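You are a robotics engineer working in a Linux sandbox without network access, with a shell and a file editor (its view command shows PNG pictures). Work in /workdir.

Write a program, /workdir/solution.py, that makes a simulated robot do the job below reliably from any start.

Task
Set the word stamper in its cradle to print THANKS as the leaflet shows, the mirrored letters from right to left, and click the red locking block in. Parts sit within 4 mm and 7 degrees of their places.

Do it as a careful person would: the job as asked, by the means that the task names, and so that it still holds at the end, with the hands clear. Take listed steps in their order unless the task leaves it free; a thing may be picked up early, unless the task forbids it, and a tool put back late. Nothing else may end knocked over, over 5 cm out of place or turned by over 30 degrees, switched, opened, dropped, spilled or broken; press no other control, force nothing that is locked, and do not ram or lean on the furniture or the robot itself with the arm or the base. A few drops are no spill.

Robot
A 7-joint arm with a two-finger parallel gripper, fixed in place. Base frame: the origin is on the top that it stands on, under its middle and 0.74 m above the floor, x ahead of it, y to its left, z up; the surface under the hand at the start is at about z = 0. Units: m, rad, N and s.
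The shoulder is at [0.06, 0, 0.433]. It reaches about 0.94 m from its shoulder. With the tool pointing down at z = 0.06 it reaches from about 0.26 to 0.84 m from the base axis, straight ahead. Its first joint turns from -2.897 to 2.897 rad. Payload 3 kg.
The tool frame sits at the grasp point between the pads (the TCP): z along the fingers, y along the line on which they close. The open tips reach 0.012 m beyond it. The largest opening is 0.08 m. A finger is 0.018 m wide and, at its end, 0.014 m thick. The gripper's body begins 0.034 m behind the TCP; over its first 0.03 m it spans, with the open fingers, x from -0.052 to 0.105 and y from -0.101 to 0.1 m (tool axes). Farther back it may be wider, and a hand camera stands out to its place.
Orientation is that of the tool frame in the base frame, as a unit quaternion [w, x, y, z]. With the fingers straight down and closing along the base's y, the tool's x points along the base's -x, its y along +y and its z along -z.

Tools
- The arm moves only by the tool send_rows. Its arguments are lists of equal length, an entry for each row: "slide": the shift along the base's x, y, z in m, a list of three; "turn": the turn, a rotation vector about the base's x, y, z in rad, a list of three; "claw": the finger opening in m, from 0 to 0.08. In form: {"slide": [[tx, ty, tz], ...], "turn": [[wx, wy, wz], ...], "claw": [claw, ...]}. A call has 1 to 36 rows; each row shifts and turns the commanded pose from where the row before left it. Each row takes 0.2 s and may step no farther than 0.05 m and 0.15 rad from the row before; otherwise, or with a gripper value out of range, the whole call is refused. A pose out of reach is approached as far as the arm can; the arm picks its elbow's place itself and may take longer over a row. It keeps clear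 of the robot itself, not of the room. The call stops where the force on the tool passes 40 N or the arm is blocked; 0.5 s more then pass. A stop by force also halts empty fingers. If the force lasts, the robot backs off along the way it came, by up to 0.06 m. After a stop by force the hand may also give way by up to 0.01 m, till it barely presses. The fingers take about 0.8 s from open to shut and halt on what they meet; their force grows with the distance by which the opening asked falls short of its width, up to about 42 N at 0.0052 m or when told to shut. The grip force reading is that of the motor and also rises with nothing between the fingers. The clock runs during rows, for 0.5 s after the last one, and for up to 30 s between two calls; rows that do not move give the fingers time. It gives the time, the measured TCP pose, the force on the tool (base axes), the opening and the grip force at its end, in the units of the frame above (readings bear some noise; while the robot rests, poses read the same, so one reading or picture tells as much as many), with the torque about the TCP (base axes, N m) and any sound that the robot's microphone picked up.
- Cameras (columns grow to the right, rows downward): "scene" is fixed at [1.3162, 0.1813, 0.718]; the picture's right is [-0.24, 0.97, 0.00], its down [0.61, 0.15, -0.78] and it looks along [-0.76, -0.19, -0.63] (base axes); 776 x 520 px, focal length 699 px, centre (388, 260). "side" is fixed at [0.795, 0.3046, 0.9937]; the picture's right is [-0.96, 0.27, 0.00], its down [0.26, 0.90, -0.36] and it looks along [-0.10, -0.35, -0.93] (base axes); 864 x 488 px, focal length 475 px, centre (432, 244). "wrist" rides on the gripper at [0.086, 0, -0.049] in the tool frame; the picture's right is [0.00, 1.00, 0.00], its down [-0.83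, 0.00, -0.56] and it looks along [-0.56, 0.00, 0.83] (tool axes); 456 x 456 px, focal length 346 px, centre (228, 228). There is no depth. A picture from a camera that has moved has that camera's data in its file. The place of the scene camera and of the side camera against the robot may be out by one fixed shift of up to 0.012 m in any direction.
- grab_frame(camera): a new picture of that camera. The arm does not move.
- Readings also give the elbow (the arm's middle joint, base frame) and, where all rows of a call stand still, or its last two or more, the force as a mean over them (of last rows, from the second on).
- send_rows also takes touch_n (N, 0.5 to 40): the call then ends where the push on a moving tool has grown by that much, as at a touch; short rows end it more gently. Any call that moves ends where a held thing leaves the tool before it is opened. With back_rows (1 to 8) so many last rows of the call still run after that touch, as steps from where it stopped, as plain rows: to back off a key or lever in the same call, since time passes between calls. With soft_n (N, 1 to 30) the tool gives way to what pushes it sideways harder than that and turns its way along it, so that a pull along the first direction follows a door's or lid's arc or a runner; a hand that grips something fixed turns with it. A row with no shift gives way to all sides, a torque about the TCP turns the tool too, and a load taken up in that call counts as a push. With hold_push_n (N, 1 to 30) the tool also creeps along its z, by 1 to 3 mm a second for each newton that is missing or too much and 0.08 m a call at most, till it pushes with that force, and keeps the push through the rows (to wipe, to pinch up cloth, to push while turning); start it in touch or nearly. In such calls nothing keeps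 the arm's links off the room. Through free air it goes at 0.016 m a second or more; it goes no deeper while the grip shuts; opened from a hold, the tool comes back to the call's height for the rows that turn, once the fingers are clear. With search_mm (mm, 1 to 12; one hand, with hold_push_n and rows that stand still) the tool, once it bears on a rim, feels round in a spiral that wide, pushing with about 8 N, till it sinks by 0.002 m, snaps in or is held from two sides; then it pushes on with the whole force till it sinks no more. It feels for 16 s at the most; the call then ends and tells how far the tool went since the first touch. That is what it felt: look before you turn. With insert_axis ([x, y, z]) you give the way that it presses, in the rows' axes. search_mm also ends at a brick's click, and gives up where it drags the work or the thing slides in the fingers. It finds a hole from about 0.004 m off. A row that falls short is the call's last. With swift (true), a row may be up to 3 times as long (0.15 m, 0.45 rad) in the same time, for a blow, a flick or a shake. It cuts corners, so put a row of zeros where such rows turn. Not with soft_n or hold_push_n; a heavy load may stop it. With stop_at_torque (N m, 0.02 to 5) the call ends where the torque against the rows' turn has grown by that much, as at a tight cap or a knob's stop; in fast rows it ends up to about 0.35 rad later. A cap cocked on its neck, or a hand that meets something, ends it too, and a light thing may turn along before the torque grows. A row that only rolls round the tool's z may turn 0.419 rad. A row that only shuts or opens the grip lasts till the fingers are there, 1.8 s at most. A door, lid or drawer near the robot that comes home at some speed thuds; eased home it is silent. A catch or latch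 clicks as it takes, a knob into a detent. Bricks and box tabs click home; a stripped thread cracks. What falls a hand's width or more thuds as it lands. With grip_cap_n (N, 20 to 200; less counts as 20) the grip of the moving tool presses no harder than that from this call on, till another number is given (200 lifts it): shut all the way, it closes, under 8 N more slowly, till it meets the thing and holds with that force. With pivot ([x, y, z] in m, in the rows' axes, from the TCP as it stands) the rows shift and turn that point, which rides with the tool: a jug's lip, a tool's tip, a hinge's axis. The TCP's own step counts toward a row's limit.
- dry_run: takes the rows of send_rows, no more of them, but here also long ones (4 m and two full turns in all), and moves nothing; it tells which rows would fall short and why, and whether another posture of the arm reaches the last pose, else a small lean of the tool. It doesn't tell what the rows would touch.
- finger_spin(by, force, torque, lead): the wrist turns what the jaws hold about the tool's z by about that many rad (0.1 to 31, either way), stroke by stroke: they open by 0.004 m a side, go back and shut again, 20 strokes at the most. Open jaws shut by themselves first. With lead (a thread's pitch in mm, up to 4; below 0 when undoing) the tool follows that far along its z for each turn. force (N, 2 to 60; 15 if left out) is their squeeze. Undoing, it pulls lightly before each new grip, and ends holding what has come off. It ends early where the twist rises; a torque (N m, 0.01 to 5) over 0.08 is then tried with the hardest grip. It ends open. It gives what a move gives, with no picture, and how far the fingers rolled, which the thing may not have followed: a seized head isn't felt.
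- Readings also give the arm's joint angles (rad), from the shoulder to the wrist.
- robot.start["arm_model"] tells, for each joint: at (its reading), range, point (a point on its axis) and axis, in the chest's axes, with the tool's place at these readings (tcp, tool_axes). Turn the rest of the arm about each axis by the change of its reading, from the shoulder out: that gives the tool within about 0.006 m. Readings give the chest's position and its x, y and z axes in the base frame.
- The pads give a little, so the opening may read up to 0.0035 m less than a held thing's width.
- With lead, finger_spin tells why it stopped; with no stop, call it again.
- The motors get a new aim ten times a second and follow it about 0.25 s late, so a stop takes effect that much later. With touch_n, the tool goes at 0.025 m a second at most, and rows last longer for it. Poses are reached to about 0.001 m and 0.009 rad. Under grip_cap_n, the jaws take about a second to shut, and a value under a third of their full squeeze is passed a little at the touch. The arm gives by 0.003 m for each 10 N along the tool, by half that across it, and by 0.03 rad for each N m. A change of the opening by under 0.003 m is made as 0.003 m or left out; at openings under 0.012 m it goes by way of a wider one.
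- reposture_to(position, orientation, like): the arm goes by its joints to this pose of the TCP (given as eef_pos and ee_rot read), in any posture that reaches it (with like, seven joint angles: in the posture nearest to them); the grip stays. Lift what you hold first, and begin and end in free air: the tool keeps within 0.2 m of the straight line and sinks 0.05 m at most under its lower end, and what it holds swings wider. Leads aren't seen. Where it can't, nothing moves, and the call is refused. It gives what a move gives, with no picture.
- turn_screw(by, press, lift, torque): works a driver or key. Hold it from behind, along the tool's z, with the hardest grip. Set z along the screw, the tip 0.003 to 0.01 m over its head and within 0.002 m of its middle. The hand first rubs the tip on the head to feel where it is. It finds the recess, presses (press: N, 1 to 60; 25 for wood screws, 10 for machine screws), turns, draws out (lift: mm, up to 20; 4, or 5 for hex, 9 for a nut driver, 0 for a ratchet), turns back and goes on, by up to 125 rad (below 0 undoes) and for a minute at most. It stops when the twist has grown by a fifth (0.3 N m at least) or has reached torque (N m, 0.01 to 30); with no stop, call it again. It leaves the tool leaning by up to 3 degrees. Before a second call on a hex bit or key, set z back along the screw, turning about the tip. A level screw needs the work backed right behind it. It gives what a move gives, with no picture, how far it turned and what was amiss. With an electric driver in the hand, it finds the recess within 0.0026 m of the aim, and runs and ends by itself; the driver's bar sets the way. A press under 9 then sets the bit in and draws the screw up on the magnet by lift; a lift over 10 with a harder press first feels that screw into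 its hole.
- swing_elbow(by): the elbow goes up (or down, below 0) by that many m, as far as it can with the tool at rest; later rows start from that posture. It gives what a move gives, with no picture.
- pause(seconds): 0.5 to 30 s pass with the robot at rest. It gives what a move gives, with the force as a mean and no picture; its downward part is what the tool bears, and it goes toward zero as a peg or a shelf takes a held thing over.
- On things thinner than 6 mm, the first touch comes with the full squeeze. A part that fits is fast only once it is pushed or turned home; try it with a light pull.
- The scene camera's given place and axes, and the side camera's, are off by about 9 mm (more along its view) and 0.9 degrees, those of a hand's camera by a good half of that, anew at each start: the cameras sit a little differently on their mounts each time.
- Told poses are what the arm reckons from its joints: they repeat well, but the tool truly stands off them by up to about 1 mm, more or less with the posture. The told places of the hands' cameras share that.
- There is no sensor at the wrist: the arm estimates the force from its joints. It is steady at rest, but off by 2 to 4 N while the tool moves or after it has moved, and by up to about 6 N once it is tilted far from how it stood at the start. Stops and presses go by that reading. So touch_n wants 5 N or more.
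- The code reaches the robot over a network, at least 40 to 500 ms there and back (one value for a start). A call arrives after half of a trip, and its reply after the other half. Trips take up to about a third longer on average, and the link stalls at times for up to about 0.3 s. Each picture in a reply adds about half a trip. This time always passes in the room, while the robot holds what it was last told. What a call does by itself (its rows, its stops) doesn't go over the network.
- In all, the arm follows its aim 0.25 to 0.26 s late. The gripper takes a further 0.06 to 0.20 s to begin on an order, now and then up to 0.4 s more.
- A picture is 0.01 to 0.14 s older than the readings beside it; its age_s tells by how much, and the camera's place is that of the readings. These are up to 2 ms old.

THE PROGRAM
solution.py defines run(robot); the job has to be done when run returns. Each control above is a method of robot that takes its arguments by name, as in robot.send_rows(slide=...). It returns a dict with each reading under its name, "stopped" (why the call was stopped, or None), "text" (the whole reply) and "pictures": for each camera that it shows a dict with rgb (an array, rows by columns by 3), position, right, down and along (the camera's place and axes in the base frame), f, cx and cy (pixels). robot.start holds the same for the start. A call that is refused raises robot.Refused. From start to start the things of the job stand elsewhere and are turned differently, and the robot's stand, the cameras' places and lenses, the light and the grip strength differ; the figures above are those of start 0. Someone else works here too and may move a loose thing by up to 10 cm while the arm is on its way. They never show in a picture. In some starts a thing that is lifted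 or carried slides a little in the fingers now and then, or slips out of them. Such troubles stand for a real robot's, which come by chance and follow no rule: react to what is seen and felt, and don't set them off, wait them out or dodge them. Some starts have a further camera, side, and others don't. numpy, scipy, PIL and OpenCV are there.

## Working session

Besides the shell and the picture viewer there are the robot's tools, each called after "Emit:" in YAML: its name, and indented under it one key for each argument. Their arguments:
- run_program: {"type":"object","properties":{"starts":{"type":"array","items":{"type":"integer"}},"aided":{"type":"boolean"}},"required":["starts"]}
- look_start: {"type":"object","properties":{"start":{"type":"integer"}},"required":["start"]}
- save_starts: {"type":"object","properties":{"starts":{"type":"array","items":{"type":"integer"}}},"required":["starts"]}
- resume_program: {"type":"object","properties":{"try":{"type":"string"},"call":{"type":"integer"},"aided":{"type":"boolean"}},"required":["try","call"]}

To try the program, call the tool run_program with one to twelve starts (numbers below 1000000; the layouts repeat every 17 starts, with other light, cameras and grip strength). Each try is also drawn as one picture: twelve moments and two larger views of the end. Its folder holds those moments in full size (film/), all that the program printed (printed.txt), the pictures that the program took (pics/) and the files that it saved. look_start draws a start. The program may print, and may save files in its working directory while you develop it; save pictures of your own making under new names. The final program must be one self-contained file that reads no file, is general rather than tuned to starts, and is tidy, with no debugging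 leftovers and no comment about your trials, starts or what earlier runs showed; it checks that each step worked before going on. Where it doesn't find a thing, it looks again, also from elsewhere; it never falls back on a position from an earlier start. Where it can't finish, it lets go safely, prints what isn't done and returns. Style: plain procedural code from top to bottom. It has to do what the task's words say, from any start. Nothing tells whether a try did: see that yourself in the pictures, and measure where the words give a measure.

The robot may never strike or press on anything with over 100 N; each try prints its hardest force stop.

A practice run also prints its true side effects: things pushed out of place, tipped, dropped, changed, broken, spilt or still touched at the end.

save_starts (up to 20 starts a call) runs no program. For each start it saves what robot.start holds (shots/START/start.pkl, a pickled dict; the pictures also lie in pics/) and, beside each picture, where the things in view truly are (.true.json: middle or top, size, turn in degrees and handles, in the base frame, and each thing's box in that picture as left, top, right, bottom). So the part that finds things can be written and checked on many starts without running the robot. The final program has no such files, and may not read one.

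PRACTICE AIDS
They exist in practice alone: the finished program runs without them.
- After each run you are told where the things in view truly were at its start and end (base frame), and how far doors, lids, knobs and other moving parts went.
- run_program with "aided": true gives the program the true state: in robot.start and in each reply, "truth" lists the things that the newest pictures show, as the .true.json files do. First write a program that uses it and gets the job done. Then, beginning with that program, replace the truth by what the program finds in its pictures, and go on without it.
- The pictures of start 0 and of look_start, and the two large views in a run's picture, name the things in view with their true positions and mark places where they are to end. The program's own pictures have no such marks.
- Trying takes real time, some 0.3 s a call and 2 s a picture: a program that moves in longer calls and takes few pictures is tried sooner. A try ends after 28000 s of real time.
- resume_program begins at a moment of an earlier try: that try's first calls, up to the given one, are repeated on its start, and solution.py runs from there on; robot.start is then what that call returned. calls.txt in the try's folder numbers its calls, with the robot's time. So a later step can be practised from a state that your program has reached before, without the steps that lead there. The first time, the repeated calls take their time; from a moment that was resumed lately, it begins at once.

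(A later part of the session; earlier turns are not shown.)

View /workdir/runs/011_start3/film.png

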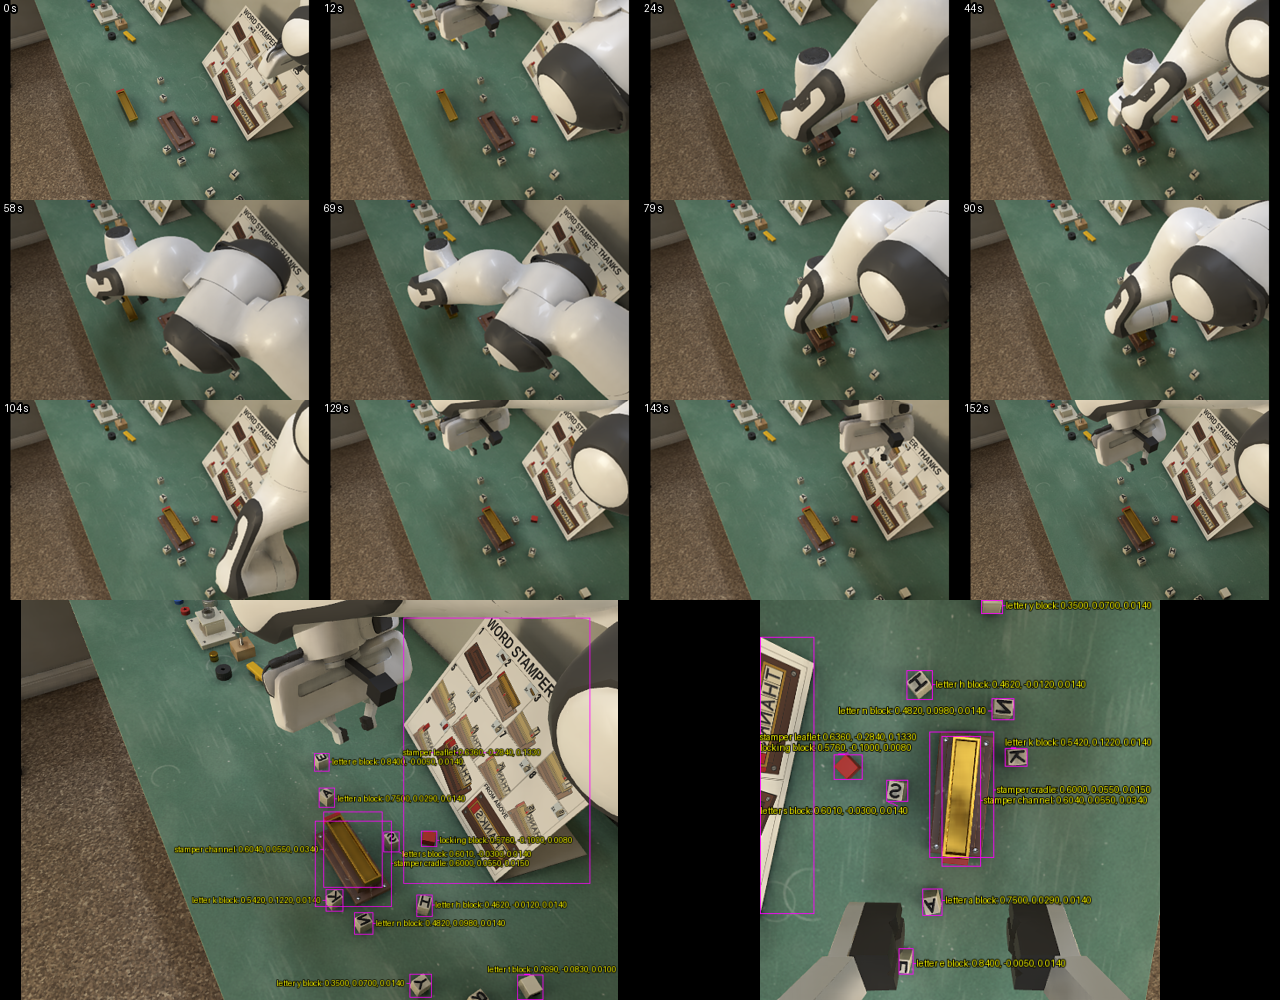

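```bash
cd /workdir; ls; ls runs; wc -l src/*.py dbg.py; cat build.py dbg.py lg.sh; tail -40 runs/011_start4/log.txt | cut -c1-260
```

```text
base0.py
build.py
collect.py
dbg.py
dev0.py
dv.py
lg.sh
meas.py
mont.py
pics
rect.pkl
runs
shots
solution.py
src
start0
t1.py
t10.py
t11.py
t12.py
t13.py
t14.py
t2.py
t3.py
t4.py
t5.py
t6.py
t7.py
t8.py
t9.py
v
002_start3
003_start3
004_start3
005_start3
006_start13
006_start2
006_start8
007_start2
008_start2
009_start2
010_start2
011_start0
011_start3
011_start4
   88 src/a_geom.py
   90 src/b_shapes.py
  185 src/c_vision.py
  201 src/d_find.py
  240 src/e_motion.py
  426 src/f_job.py
   15 dbg.py
 1245 total
import glob,sys,re
s=''.join(open(f).read() for f in sorted(glob.glob('/workdir/src/[a-z]_*.py')))
if 'final' in sys.argv:
    s=''.join(l for l in s.splitlines(True) if not l.strip().startswith('dbg'))
    assert 'dbg' not in s
else: s+=open('/workdir/dbg.py').read()
compile(s,'solution.py','exec')
open('/workdir/solution.py','w').write(s);print(len(s.splitlines()),'lines')


import json, time
_LOG = []
def v6(T): return np.r_[T[:3,3]*1000,rotvec(T)/DEG].round(1)
_N = [0]
def dbg(*a):
    with np.printoptions(precision=3, suppress=True, linewidth=250):
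        with open('log.txt', 'a') as f: print(f'[{_N[0]}]', *a, file=f)
def dbg_truth(cell, reply):
    _N[0] += 1
    with open('snaps.jsonl', 'a') as f:
        print(json.dumps(dict(n=_N[0], time=reply.get('time'), opening=cell.reply['opening'], held=cell.held, in_hand=None if cell.in_hand is None else cell.in_hand.tolist(),
              mount=cell.mount.tolist(), cradle=None if cell.cradle is None else cell.cradle.tolist(), leaflet=None if cell.leaflet is None else cell.leaflet.tolist(),
              seated=sorted(cell.seated), poses={k: v.tolist() for k, v in cell.poses.items()}, truth=reply.get('truth'), joints=cell.reply['joint angles'])), file=f)
#!/bin/bash
# brief log of a run: only what is out of the ordinary
grep -v "  line\|seat ch.* 0\.[6-9]\|seat cr.* 0\.[6-9]\|track .* 0\.[6-9]\|hold .* 0\.[89]\|  ->\|elbow\|down True\|home \|grip \|press\|changed by as" $1/log.txt | cut -c1-${2:-150}
[63] grip lock 0.0231 30.8 [0.3, 2.5, 0.4] [-0.3 -0.2  0.8 -0.  -0.  -0.2]
[63] elbow [0.843, 1.052, -0.492, 1.745, -0.513, 0.789, -0.796] 486.2
[63]    -> [0.654, 0.988, -0.29, 1.724, -0.752, 0.88, -0.67] 487.5 [-0.3 -0.4 -0.3  0.  -0.  -0. ] None
[64] hold lock 0.94 [ 0.4  0.2 -0.1  0.  -0.  -0. ]
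[64] plan lock [ 0.18  0.59  0.02  0.   -0.    1.57] 0.038 False
[65]    line [ 0.3  0.2  0.4 -0.3 -0.1  0.4]
[66] track lock 0.95 [ 0.6 -0.1  0.1  0.   0.   1.6]
[66] track lock 0.84 [-0.8  0.   0.5 -0.  -0.  -0.9]
[66] grip lock 0.0231 30.1 [0.4, 0.4, 0.6] [ 0.   0.4  0.2  0.1 -0.1  0.2]
[66] elbow [-0.496, 0.888, 0.459, 1.716, -0.586, 0.677, -2.864] 514.9
[66]    -> [-0.168, 0.812, 0.103, 1.742, -0.141, 0.593, -3.126] 516.4 [ 0.3 -0.   0.1 -0.1 -0.1 -0.1] None
[67] hold lock 0.82 [-0.4  0.2  0.1  0.  -0.   0. ]
[67] seat channel 0.82 [ 0.5 -0.2 -0.  -0.   0.  -0. ]
[67]    line [-0.1  0.4  0.4 -0.1 -0.1 -0.3]
[67]    line [-0.1  0.4  0.3 -0.1 -0.1  0.3]
[67]    line [-0.1  0.4  0.3 -0.  -0.1  0.3]
[67]    line [ 0.3 -0.2 -0.   0.4  0.2 -0.2]
[68] hold lock 0.84 [ 0.1  0.1  0.1  0.   0.  -0. ]
[68] seat channel 0.82 [ 0.4 -0.1 -0.  -0.   0.  -0.1]
[68]    line [-0.1 -0.8 -0.4 -0.1 -0.1  0.2]
[68]    line [ 0.1  0.7 -0.3 -0.  -0.1  0.2]
[68]    line [-0.2 -0.7 -0.3 -0.2  0.2 -0.4]
[68]    line [-0.   0.3  0.8  0.1  0.3 -0. ]
[68] down True [-0.1 -0.6  2.4 -0.1  0.2  0. ] [-1.0, 1.0, -0.6]
[68] home True [-0.8 -0.1  0.1 -0.1  0.3  0. ] [-1.0, 2.2, -0.4]
[68] press [-0.7 -0.8  1.   0.   0.   0. ] [0.1, 0.8, 0.4]
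[68] press [-0.   0.3  1.1  0.1 -0.1  0. ] [-1.6, 2.0, 3.7]
[68] press [ 0.1  0.2  1.1  0.1 -0.3  0. ] [-3.6, 1.3, 8.4]
[68] press [ 0.5  0.2  1.2 -0.  -0.3 -0. ] [-3.9, 1.6, 10.5]
[68] press [ 0.5  0.3  1.2  0.1 -0.5  0. ] [-3.2, 1.7, 13.6]
[68] press [ 0.5  0.3  1.5 -0.  -0.2 -0. ] [-1.9, 0.9, 14.8]
[68] press [ 1.4 -0.1  1.7 -0.  -0.2 -0. ] [-1.7, 0.8, 18.5]
[68] press [ 1.4 -0.1  1.7 -0.  -0.1 -0. ] [-0.7, 0.8, 19.9]
[68] press [ 1.7 -0.1  1.8 -0.   0.1  0. ] [0.0, -0.1, 22.7]
[68] press [ 1.5 -0.1  1.8 -0.   0.3  0. ] [1.1, 0.7, 24.3]
[68] press [ 1.5 -0.1  1.8 -0.   0.6  0. ] [3.2, 0.6, 27.1]
[68] press [ 1.2 -0.2  1.8  0.   0.8  0. ] [4.7, -0.7, 28.1]
[69] seat channel 0.89 [-1.2 -0.3 -0.  -0.   0.   0.2]
[69] elbow [0.182, 1.061, -0.431, 1.115, 0.332, 1.641, -0.164] 561.6
[69]    -> [0.14, 1.044, -0.358, 1.119, 0.272, 1.628, -0.138] 562.8 [-0.  -0.1  0.1 -0.1 -0.1 -0.1] None
```

```bash
cd /workdir; cat src/a_geom.py src/b_shapes.py src/c_vision.py
```

```text
import itertools
from types import SimpleNamespace

import cv2
import numpy as np
from scipy.optimize import least_squares
from scipy.spatial.transform import Rotation

MM = 0.001
DEG = np.pi / 180
UP = np.array([0.0, 0.0, 1.0])


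# ---------------------------------------------------------------- geometry

def rigid(turn=(0, 0, 0), shift=(0, 0, 0)):
    """A 4 x 4 pose from a rotation vector or matrix and a shift."""
    pose = np.eye(4)
    pose[:3, :3] = turn if np.ndim(turn) == 2 else Rotation.from_rotvec(turn).as_matrix()
    pose[:3, 3] = shift
    return pose


def shifted(x=0.0, y=0.0, z=0.0):
    return rigid(shift=(x, y, z))


def flat(x, y, yaw, z=0.0):
    return rigid((0, 0, yaw), (x, y, z))


def inv(pose):
    return rigid(pose[:3, :3].T, -pose[:3, :3].T @ pose[:3, 3])


def apply(pose, points):
    return np.asarray(points, float) @ pose[:3, :3].T + pose[:3, 3]


def rotvec(pose):
    return Rotation.from_matrix(pose[:3, :3]).as_rotvec()


def angle_between(a, b):
    return np.linalg.norm(rotvec(inv(a) @ b))


def distance(a, b):
    return np.linalg.norm(a[:3, 3] - b[:3, 3])


def heading(pose):
    return np.arctan2(pose[1, 0], pose[0, 0])


def wrap(angle, middle=0.0):
    return (angle - middle + np.pi) % (2 * np.pi) - np.pi + middle


def box(x, y, z):
    """Low and high corner, in m, from extents in mm; one number stands for plus and minus that much."""
    return np.array([e if np.ndim(e) else (-e, e) for e in (x, y, z)], float).T * MM


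def corners(part):
    return np.array(list(itertools.product(*part.T)))


def solids(pose, parts):
    """Boxes of a thing at a pose, as middles, axes and half sizes."""
    parts = np.array(parts)
    return apply(pose, parts.mean(1)), np.repeat(pose[None, :3, :3], len(parts), 0), (parts[:, 1] - parts[:, 0]) / 2


def joined(groups):
    return tuple(np.concatenate(column) for column in zip(*groups))


def gap(first, second):
    """The least clearance between two sets of boxes, by separating axes; below 0 they overlap."""
    (c1, r1, h1), (c2, r2, h2) = first, second
    i, j = np.indices((len(c1), len(c2))).reshape(2, -1)
    a, b = r1[i].transpose(0, 2, 1), r2[j].transpose(0, 2, 1)
    axes = np.concatenate([a, b, np.cross(a[:, :, None], b[:, None]).reshape(-1, 9, 3)], 1)
    length = np.linalg.norm(axes, axis=2)
    apart = (np.abs(axes @ (c2[j] - c1[i])[:, :, None]) - np.abs(axes @ r1[i]) @ h1[i][:, :, None]
             - np.abs(axes @ r2[j]) @ h2[j][:, :, None])[:, :, 0]
    return np.where(length > 1e-3, apart / np.maximum(length, 1e-3), -1).max(1).min()


def hidden(points, eye, boxes):
    """Which points the boxes hide from the eye."""
    middle, axes, half = boxes
    start = np.einsum("nmi,mij->nmj", points[:, None] - middle, axes)
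    ray = np.einsum("mi,mij->mj", eye - middle, axes) - start + 1e-12
    one, other = (0.05 * MM - half - start) / ray, (half - 0.05 * MM - start) / ray
    near, far = np.minimum(one, other).max(2), np.maximum(one, other).min(2)
    return ((near < far) & (far > 0) & (near < 1)).any(1)


# ---------------------------------------------------------------- the things and the hand

def shape(parts, hollow=None, bevel=0.0, spacing=1.0):
    """A thing made of boxes, the last of them with a hollow open to the top, and points along its edges."""
    rows = []
    for part in parts + ([] if hollow is None else [hollow]):
        for along, sides in itertools.product(range(3), itertools.product((0, 1), repeat=2)):
            across = [axis for axis in range(3) if axis != along]
            faces = np.eye(3)[across] * (2 * np.array(sides) - 1)[:, None] * (part is not hollow)
            for step in np.arange(part[0, along] + 1.5 * MM, part[1, along] - 1.4 * MM, spacing * MM):
                point = np.full(3, step)
                point[across] = part[sides, across]
                rows.append((point, np.eye(3)[along], faces))
    walls = list(parts)
    if hollow is not None:
        whole = walls.pop()
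        for axis, side in ((0, 0), (0, 1), (1, 0), (1, 1), (2, 0)):
            wall = whole.copy()
            wall[1 - side, axis] = hollow[side, axis]
            if wall[1, axis] > wall[0, axis]:
                walls.append(wall)
    points, tangents, faces = map(np.array, zip(*rows))
    return SimpleNamespace(parts=parts, walls=walls, points=points, tangents=tangents, faces=faces, bevel=bevel * MM)


SLOT = box(51.5, 12, (12, 30))
TROUGH = box(69.6, 12.6, (34, 44))
CRADLE = shape([box(82, 36, (2, 12)), box(66, 24, (12, 30))], SLOT, spacing=2)
CHANNEL = shape([box(50, 11, (0, 30)), box((-81.5, -73.5), 16.4, (30, 44)), box(73.5, 16.4, (30, 44))], TROUGH,
                bevel=0.3, spacing=1.5)
LOCK = shape([box(8, 12, 11.5)], bevel=1.0, spacing=0.7)
LETTER = shape([box(10.1, 12.1, 12.8)], bevel=0.8, spacing=0.7)
LEAFLET = shape([box(210, (0, 2), (0, 297))], spacing=5)
LEAFLET_LEAN = rigid((-27 * DEG, 0, 0))

WORD = "THANKS"
SAME_UPSIDE_DOWN = "HNS"
GLYPH_FACE = shifted(z=0.0143)
STROKES = {
    "T": [[-6.3, 8.3, 6.3, 8.3], [0, 8.3, 0, -8.3]],
    "H": [[-6.3, 8.3, -6.3, -8.3], [6.3, 8.3, 6.3, -8.3], [-6.3, 0, 6.3, 0]],
    "A": [[-6.3, -8.3, 0, 8.3, 6.3, -8.3], [-4, -2.3, 4, -2.3]],
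    "N": [[-6.3, 8.3, -6.3, -8.3, 6.3, 8.3, 6.3, -8.3]],
    "K": [[6.3, 8.3, 6.3, -8.3], [-5.8, 8.3, 6.3, -1.8], [1.7, 2, -6.3, -8.3]],
    "S": [[-5.3, 5.7, -2.8, 7.8, 0, 8.3, 3.2, 7.6, 5.3, 5.2, 5.1, 2.6, 2.8, 0.7,
           -2.8, -0.7, -5.1, -2.6, -5.3, -5.2, -3.2, -7.6, 0, -8.3, 2.8, -7.8, 5.3, -5.7]],
    "R": [[6, -8.3, 6, 8.3, -2, 8.3, -5, 6.8, -5.8, 3.8, -4.8, 0.8, -2, -0.5, 6, -0.5], [0.5, -0.5, -6.2, -8.3]],
    "Y": [[-6.3, 8.3, 0, 0, 6.3, 8.3], [0, 0, 0, -8.3]],
    "E": [[-6, 8.3, 5.5, 8.3, 5.5, -8.3, -6, -8.3], [5.5, 0, -3.5, 0]],
}


def glyph(strokes):
    """A letter's face at one pixel to the mm, rows along its y."""
    face = np.full((230, 190), 255, np.uint8)
    cv2.polylines(face, [np.int32(np.reshape(line, (-1, 2)) * 10 + (95, 115)) for line in strokes], False, 0, 37)
    return cv2.GaussianBlur(cv2.resize(np.float32(face), (19, 23), interpolation=cv2.INTER_AREA), (0, 0), 0.6)


GLYPHS = {name: glyph(strokes) for name, strokes in STROKES.items()}
MODELS = {"channel": CHANNEL, "lock": LOCK, **dict.fromkeys(GLYPHS, LETTER)}


def bulk(name):
    """The boxes that a loose thing fills, a letter's raised strokes included."""
    return [box(10, 12, (-12.8, 15.8))] if name in GLYPHS else MODELS[name].walls


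DOWN = rigid((0, np.pi, 0))
CAMERA = rigid((0, -0.5979, 0), (0.086, 0, -0.049)) @ flat(0, 0, np.pi / 2)
HAND = [box(30, 104, (-120, -35)), box((-55, -30), 25, (-88, -45)), box((70, 108), 18, (-90, -48)),
        box((30, 80), 8, (-100, -75)), box(50, 50, (-270, -110)), box(75, 75, (-165, -115))]


def fingers(opening):
    inner = opening / 2 / MM
    return [box(x, sorted((side * (inner + near), side * (inner + far))), z) for side in (-1, 1)
            for x, near, far, z in ((9.3, 0, 14.5, (-8, 12)), (10, 4, 21, (-16, -8)), (11, 6, 28, (-36, -16)))]


# ---------------------------------------------------------------- pictures and fitting

def prepare(shot, opening, tint):
    """A hand camera picture with the tool's pose, and its colours measured against the green of the bench (tint)."""
    axes = Rotation.from_matrix(np.stack([shot["right"], shot["down"], shot["along"]], 1)).as_matrix()
    rgb = shot["rgb"].astype(np.float32)
    lab = cv2.cvtColor(rgb / 255, cv2.COLOR_RGB2Lab) * np.float32([1, 1.5, 1.5])
    red, green, blue = cv2.split(np.log(cv2.GaussianBlur(rgb, (0, 0), 0.8) + 8))
    if tint is None:
        greenest = red - green < np.percentile(red - green, 40)
        tint = np.median((red - green)[greenest]), np.median((blue - green)[greenest])
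    return SimpleNamespace(tool=rigid(axes, shot["position"]) @ inv(CAMERA), opening=opening, f=shot["f"],
                           centre=np.array([shot["cx"], shot["cy"]]) - 0.5, size=np.array(rgb.shape[1::-1]),
                           lab=cv2.GaussianBlur(lab, (0, 0), 0.6), grey=rgb.mean(2), tint=tint,
                           redness=red - green - tint[0], yellowness=green - blue + tint[1])


def project(pic, mount, points):
    seen = apply(inv(pic.tool @ mount), points)
    return seen[..., :2] / np.maximum(seen[..., 2:], 1e-3) * pic.f + pic.centre


def on_plane(pic, mount, pixels, height):
    eye = pic.tool @ mount
    rays = np.insert((np.asarray(pixels, float) - pic.centre) / pic.f, 2, 1, axis=-1) @ eye[:3, :3].T
    return eye[:3, 3] + rays * (height - eye[2, 3]) / np.minimum(rays[..., 2:], -1e-3)


def sample(image, pixels, outside=0.0):
    grid = np.clip(pixels, -1e4, 1e4).astype(np.float32)
    return cv2.remap(image, grid, None, cv2.INTER_LINEAR, borderValue=(outside,) * 3)


def edge_terms(pic, mount, model, pose, span, cover=None):
    """Looks for the model's edges within span pixels of where the pose puts them.

    Gives the offsets in pixels, their weights, and their derivatives by a twist of the thing and of the camera.
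    """
    in_camera = inv(pic.tool @ mount) @ pose
    eye = inv(in_camera)[:3, 3]
    sight = eye - model.points
    facing = np.einsum("nki,ni->nk", model.faces, sight) > 0
    outline = facing[:, 0] != facing[:, 1]
    corner = model.faces.sum(1)
    sideways = np.cross(sight, model.tangents)
    sideways *= np.sign((sideways * corner).sum(1))[:, None] / np.linalg.norm(sideways, axis=1)[:, None]
    points = model.points + model.bevel * (np.where(outline[:, None], sideways, corner / np.sqrt(2)) - corner)
    seen = apply(in_camera, points)
    depth = np.maximum(seen[:, 2:], 1e-3)
    pixels = seen[:, :2] / depth * pic.f + pic.centre
    blockers = [solids(inv(pose) @ pic.tool, fingers(pic.opening)), solids(np.eye(4), model.walls)]
    keep = (pixels > 3).all(1) & (pixels < pic.size - 4).all(1) & (outline | (span <= 4))
    keep[keep] = ~hidden(model.points[keep], eye, joined(blockers))
    if cover is not None:
        keep[keep] = ~hidden(apply(pose, model.points[keep]), apply(pose, eye), cover)
    if keep.sum() < 10:
        return np.zeros(0), np.zeros(0), np.zeros((0, 6)), np.zeros((0, 6))
    points, seen, depth, pixels = points[keep], seen[keep], depth[keep], pixels[keep]
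    plane = np.cross(seen, model.tangents[keep] @ in_camera[:3, :3].T)
    plane /= np.linalg.norm(plane[:, :2], axis=1)[:, None]
    normal = plane[:, :2]
    steps = np.arange(-span - 1, span + 1.01, 0.25)
    line = pixels[:, None] + steps[:, None] * normal[:, None]
    profile = sum(sample(pic.lab, np.clip(line + k * (normal[:, ::-1] * [1, -1])[:, None], 0, pic.size - 1))
                  for k in (-1.5, -0.5, 0.5, 1.5)) / 4
    strength = np.linalg.norm(profile[:, 6:] - profile[:, :-6], axis=2)
    steps = steps[3:-3]
    peak = (strength[:, 1:-1] >= strength[:, :-2]) & (strength[:, 1:-1] >= strength[:, 2:])
    merit = peak * strength[:, 1:-1] * np.exp(-0.5 * (steps[1:-1] / span) ** 2)
    best, rows = merit.argmax(1) + 1, np.arange(len(points))
    before, top, after = (strength[rows, best + k] for k in (-1, 0, 1))
    offset = steps[best] + 0.25 * np.clip(0.5 * (before - after) / np.minimum(before - 2 * top + after, -1e-6), -1, 1)
    weight = np.clip((top - 2) / 6, 0, 1) * peak.any(1)
    pull = plane * pic.f / depth
    own = pull @ in_camera[:3, :3]
    return offset, weight, np.hstack([own, np.cross(points, own)]), -np.hstack([pull, np.cross(seen, pull)])


def robust_step(offset, weight, jacobian, span, slack, drift):
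    """The step that best explains the offsets, with the sum of all steps held near zero within slack."""
    step = np.zeros(len(slack))
    for scale in (1.0, 0.5, 0.25, 0.25):
        trust = weight / (1 + ((offset - jacobian @ step) / max(0.4, span * scale)) ** 2) / (3 + span ** 2 / 2)
        normal = jacobian.T @ (trust[:, None] * jacobian) + np.diag(slack ** -2.0)
        step = np.linalg.solve(normal, jacobian.T @ (trust * offset) - drift / slack ** 2)
    return step


ON_BENCH = np.array([20 * MM, 20 * MM, 0.3 * MM, 0.001, 0.001, 0.3])


def refine(pics, mount, model, pose, spans, slack=ON_BENCH, frame=np.eye(3), cover=None):
    """Moves the pose till the model's edges lie on the pictures' edges; slack is along the axes of frame.

    Gives the pose and the share of the edges that are found in place.
    """
    drift = np.zeros(6)
    for span in spans:
        terms = [edge_terms(pic, mount, model, pose, span, cover) for pic in pics]
        offset, weight, jacobian, _ = joined(terms)
        basis = np.kron(np.eye(2), pose[:3, :3].T @ frame)
        step = robust_step(offset, weight, jacobian @ basis, span, slack, drift)
        drift += step
        twist = basis @ step
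        pose = pose @ rigid(twist[3:], twist[:3])
    misses = (offset - jacobian @ twist) / np.maximum(1, 0.35 * MM * np.linalg.norm(jacobian[:, :3], axis=1))
    return pose, np.sum(np.exp(-misses ** 2 / 2) * np.minimum(1, 2 * weight)) / max(1, len(misses))


def best_of(fits):
    return max(fits, key=lambda fit: fit[1], default=(None, 0.0))


def silhouette(pic, mount, pose, parts, grow=0.0):
    mask = np.zeros(pic.grey.shape, np.uint8)
    for part in parts:
        pixels = project(pic, mount, apply(pose, corners(part + [[-grow], [grow]])))
        cv2.fillConvexPoly(mask, cv2.convexHull(np.int32(np.clip(pixels, -2e4, 2e4) * 16)), 1, shift=4)
    return mask > 0


def covered(pic, mount, boxes, grow):
    """The pixels in which these boxes, grown by that much, hide the bench."""
    coarse = np.indices(pic.size[::-1] // 3).transpose(1, 2, 0)[..., ::-1] * 3 + 1
    ground = on_plane(pic, mount, coarse.reshape(-1, 2), 0.0)
    mask = hidden(ground, (pic.tool @ mount)[:3, 3], (boxes[0], boxes[1], boxes[2] + grow))
    return cv2.resize(np.uint8(mask.reshape(coarse.shape[:2])), pic.size, interpolation=cv2.INTER_NEAREST) > 0


def in_view(pic, mount, points, cover):
    pixels = project(pic, mount, points)
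    return (pixels > 1).all() and (pixels < pic.size - 2).all() and not hidden(points, (pic.tool @ mount)[:3, 3], cover).any()


def scale_at(pic, mount, pose):
    """Pixels to the m at a pose."""
    return pic.f / distance(pic.tool @ mount, pose)


def spans_for(pic, mount, pose, doubt):
    """Narrowing search widths in pixels for a pose that may be out by doubt."""
    widest = max(2, doubt * scale_at(pic, mount, pose))
    return [int(round(span)) for span in np.geomspace(widest, 2, 4)] + [2]


def overlap(pic, mount, model, pose, evidence, reach):
    """Slides a thing over the bench by up to reach pixels till its silhouette covers the most evidence."""
    mask = silhouette(pic, mount, pose, model.parts)
    left, top, width, height = cv2.boundingRect(np.uint8(mask))
    if width == 0:
        return 0.0, pose
    field = np.pad(evidence, reach)[top:top + height + 2 * reach, left:left + width + 2 * reach]
    score = cv2.matchTemplate(field, np.float32(mask[top:top + height, left:left + width]), cv2.TM_CCORR)
    _, best, _, place = cv2.minMaxLoc(score)
    middle = apply(pose, model.parts[-1].mean(0))
    moved = on_plane(pic, mount, project(pic, mount, middle) + place - reach, middle[2])
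    return best, shifted(*(moved - middle)) @ pose


def blobs(mask, least, most=np.inf):
    """The connected patches of a mask whose size lies between these numbers of pixels, largest first."""
    count, labels, stats, _ = cv2.connectedComponentsWithStats(np.uint8(mask), connectivity=4)
    sizes = stats[:, cv2.CC_STAT_AREA]
    return [labels == k for k in np.argsort(-sizes) if k and least <= sizes[k] <= most]


def pixels_of(mask):
    return np.argwhere(mask)[:, ::-1].astype(float)


def footprint(pic, mount, mask, height):
    """Pose, length and width of the least rectangle round a patch that lies at this height."""
    ground = on_plane(pic, mount, cv2.convexHull(np.int32(pixels_of(mask)))[:, 0], height)
    (x, y), (a, b), turn = cv2.minAreaRect(np.float32(ground[:, :2]))
    return flat(x, y, (turn + 90 * (b > a)) * DEG), max(a, b), min(a, b)


def things_mask(pic):
    return cv2.morphologyEx(np.uint8(pic.redness > 0.2), cv2.MORPH_OPEN, np.ones((3, 3), np.uint8)) > 0


def evidence_for(pic, mask):
    return np.float32(mask) - np.float32(pic.redness < 0.2)
```

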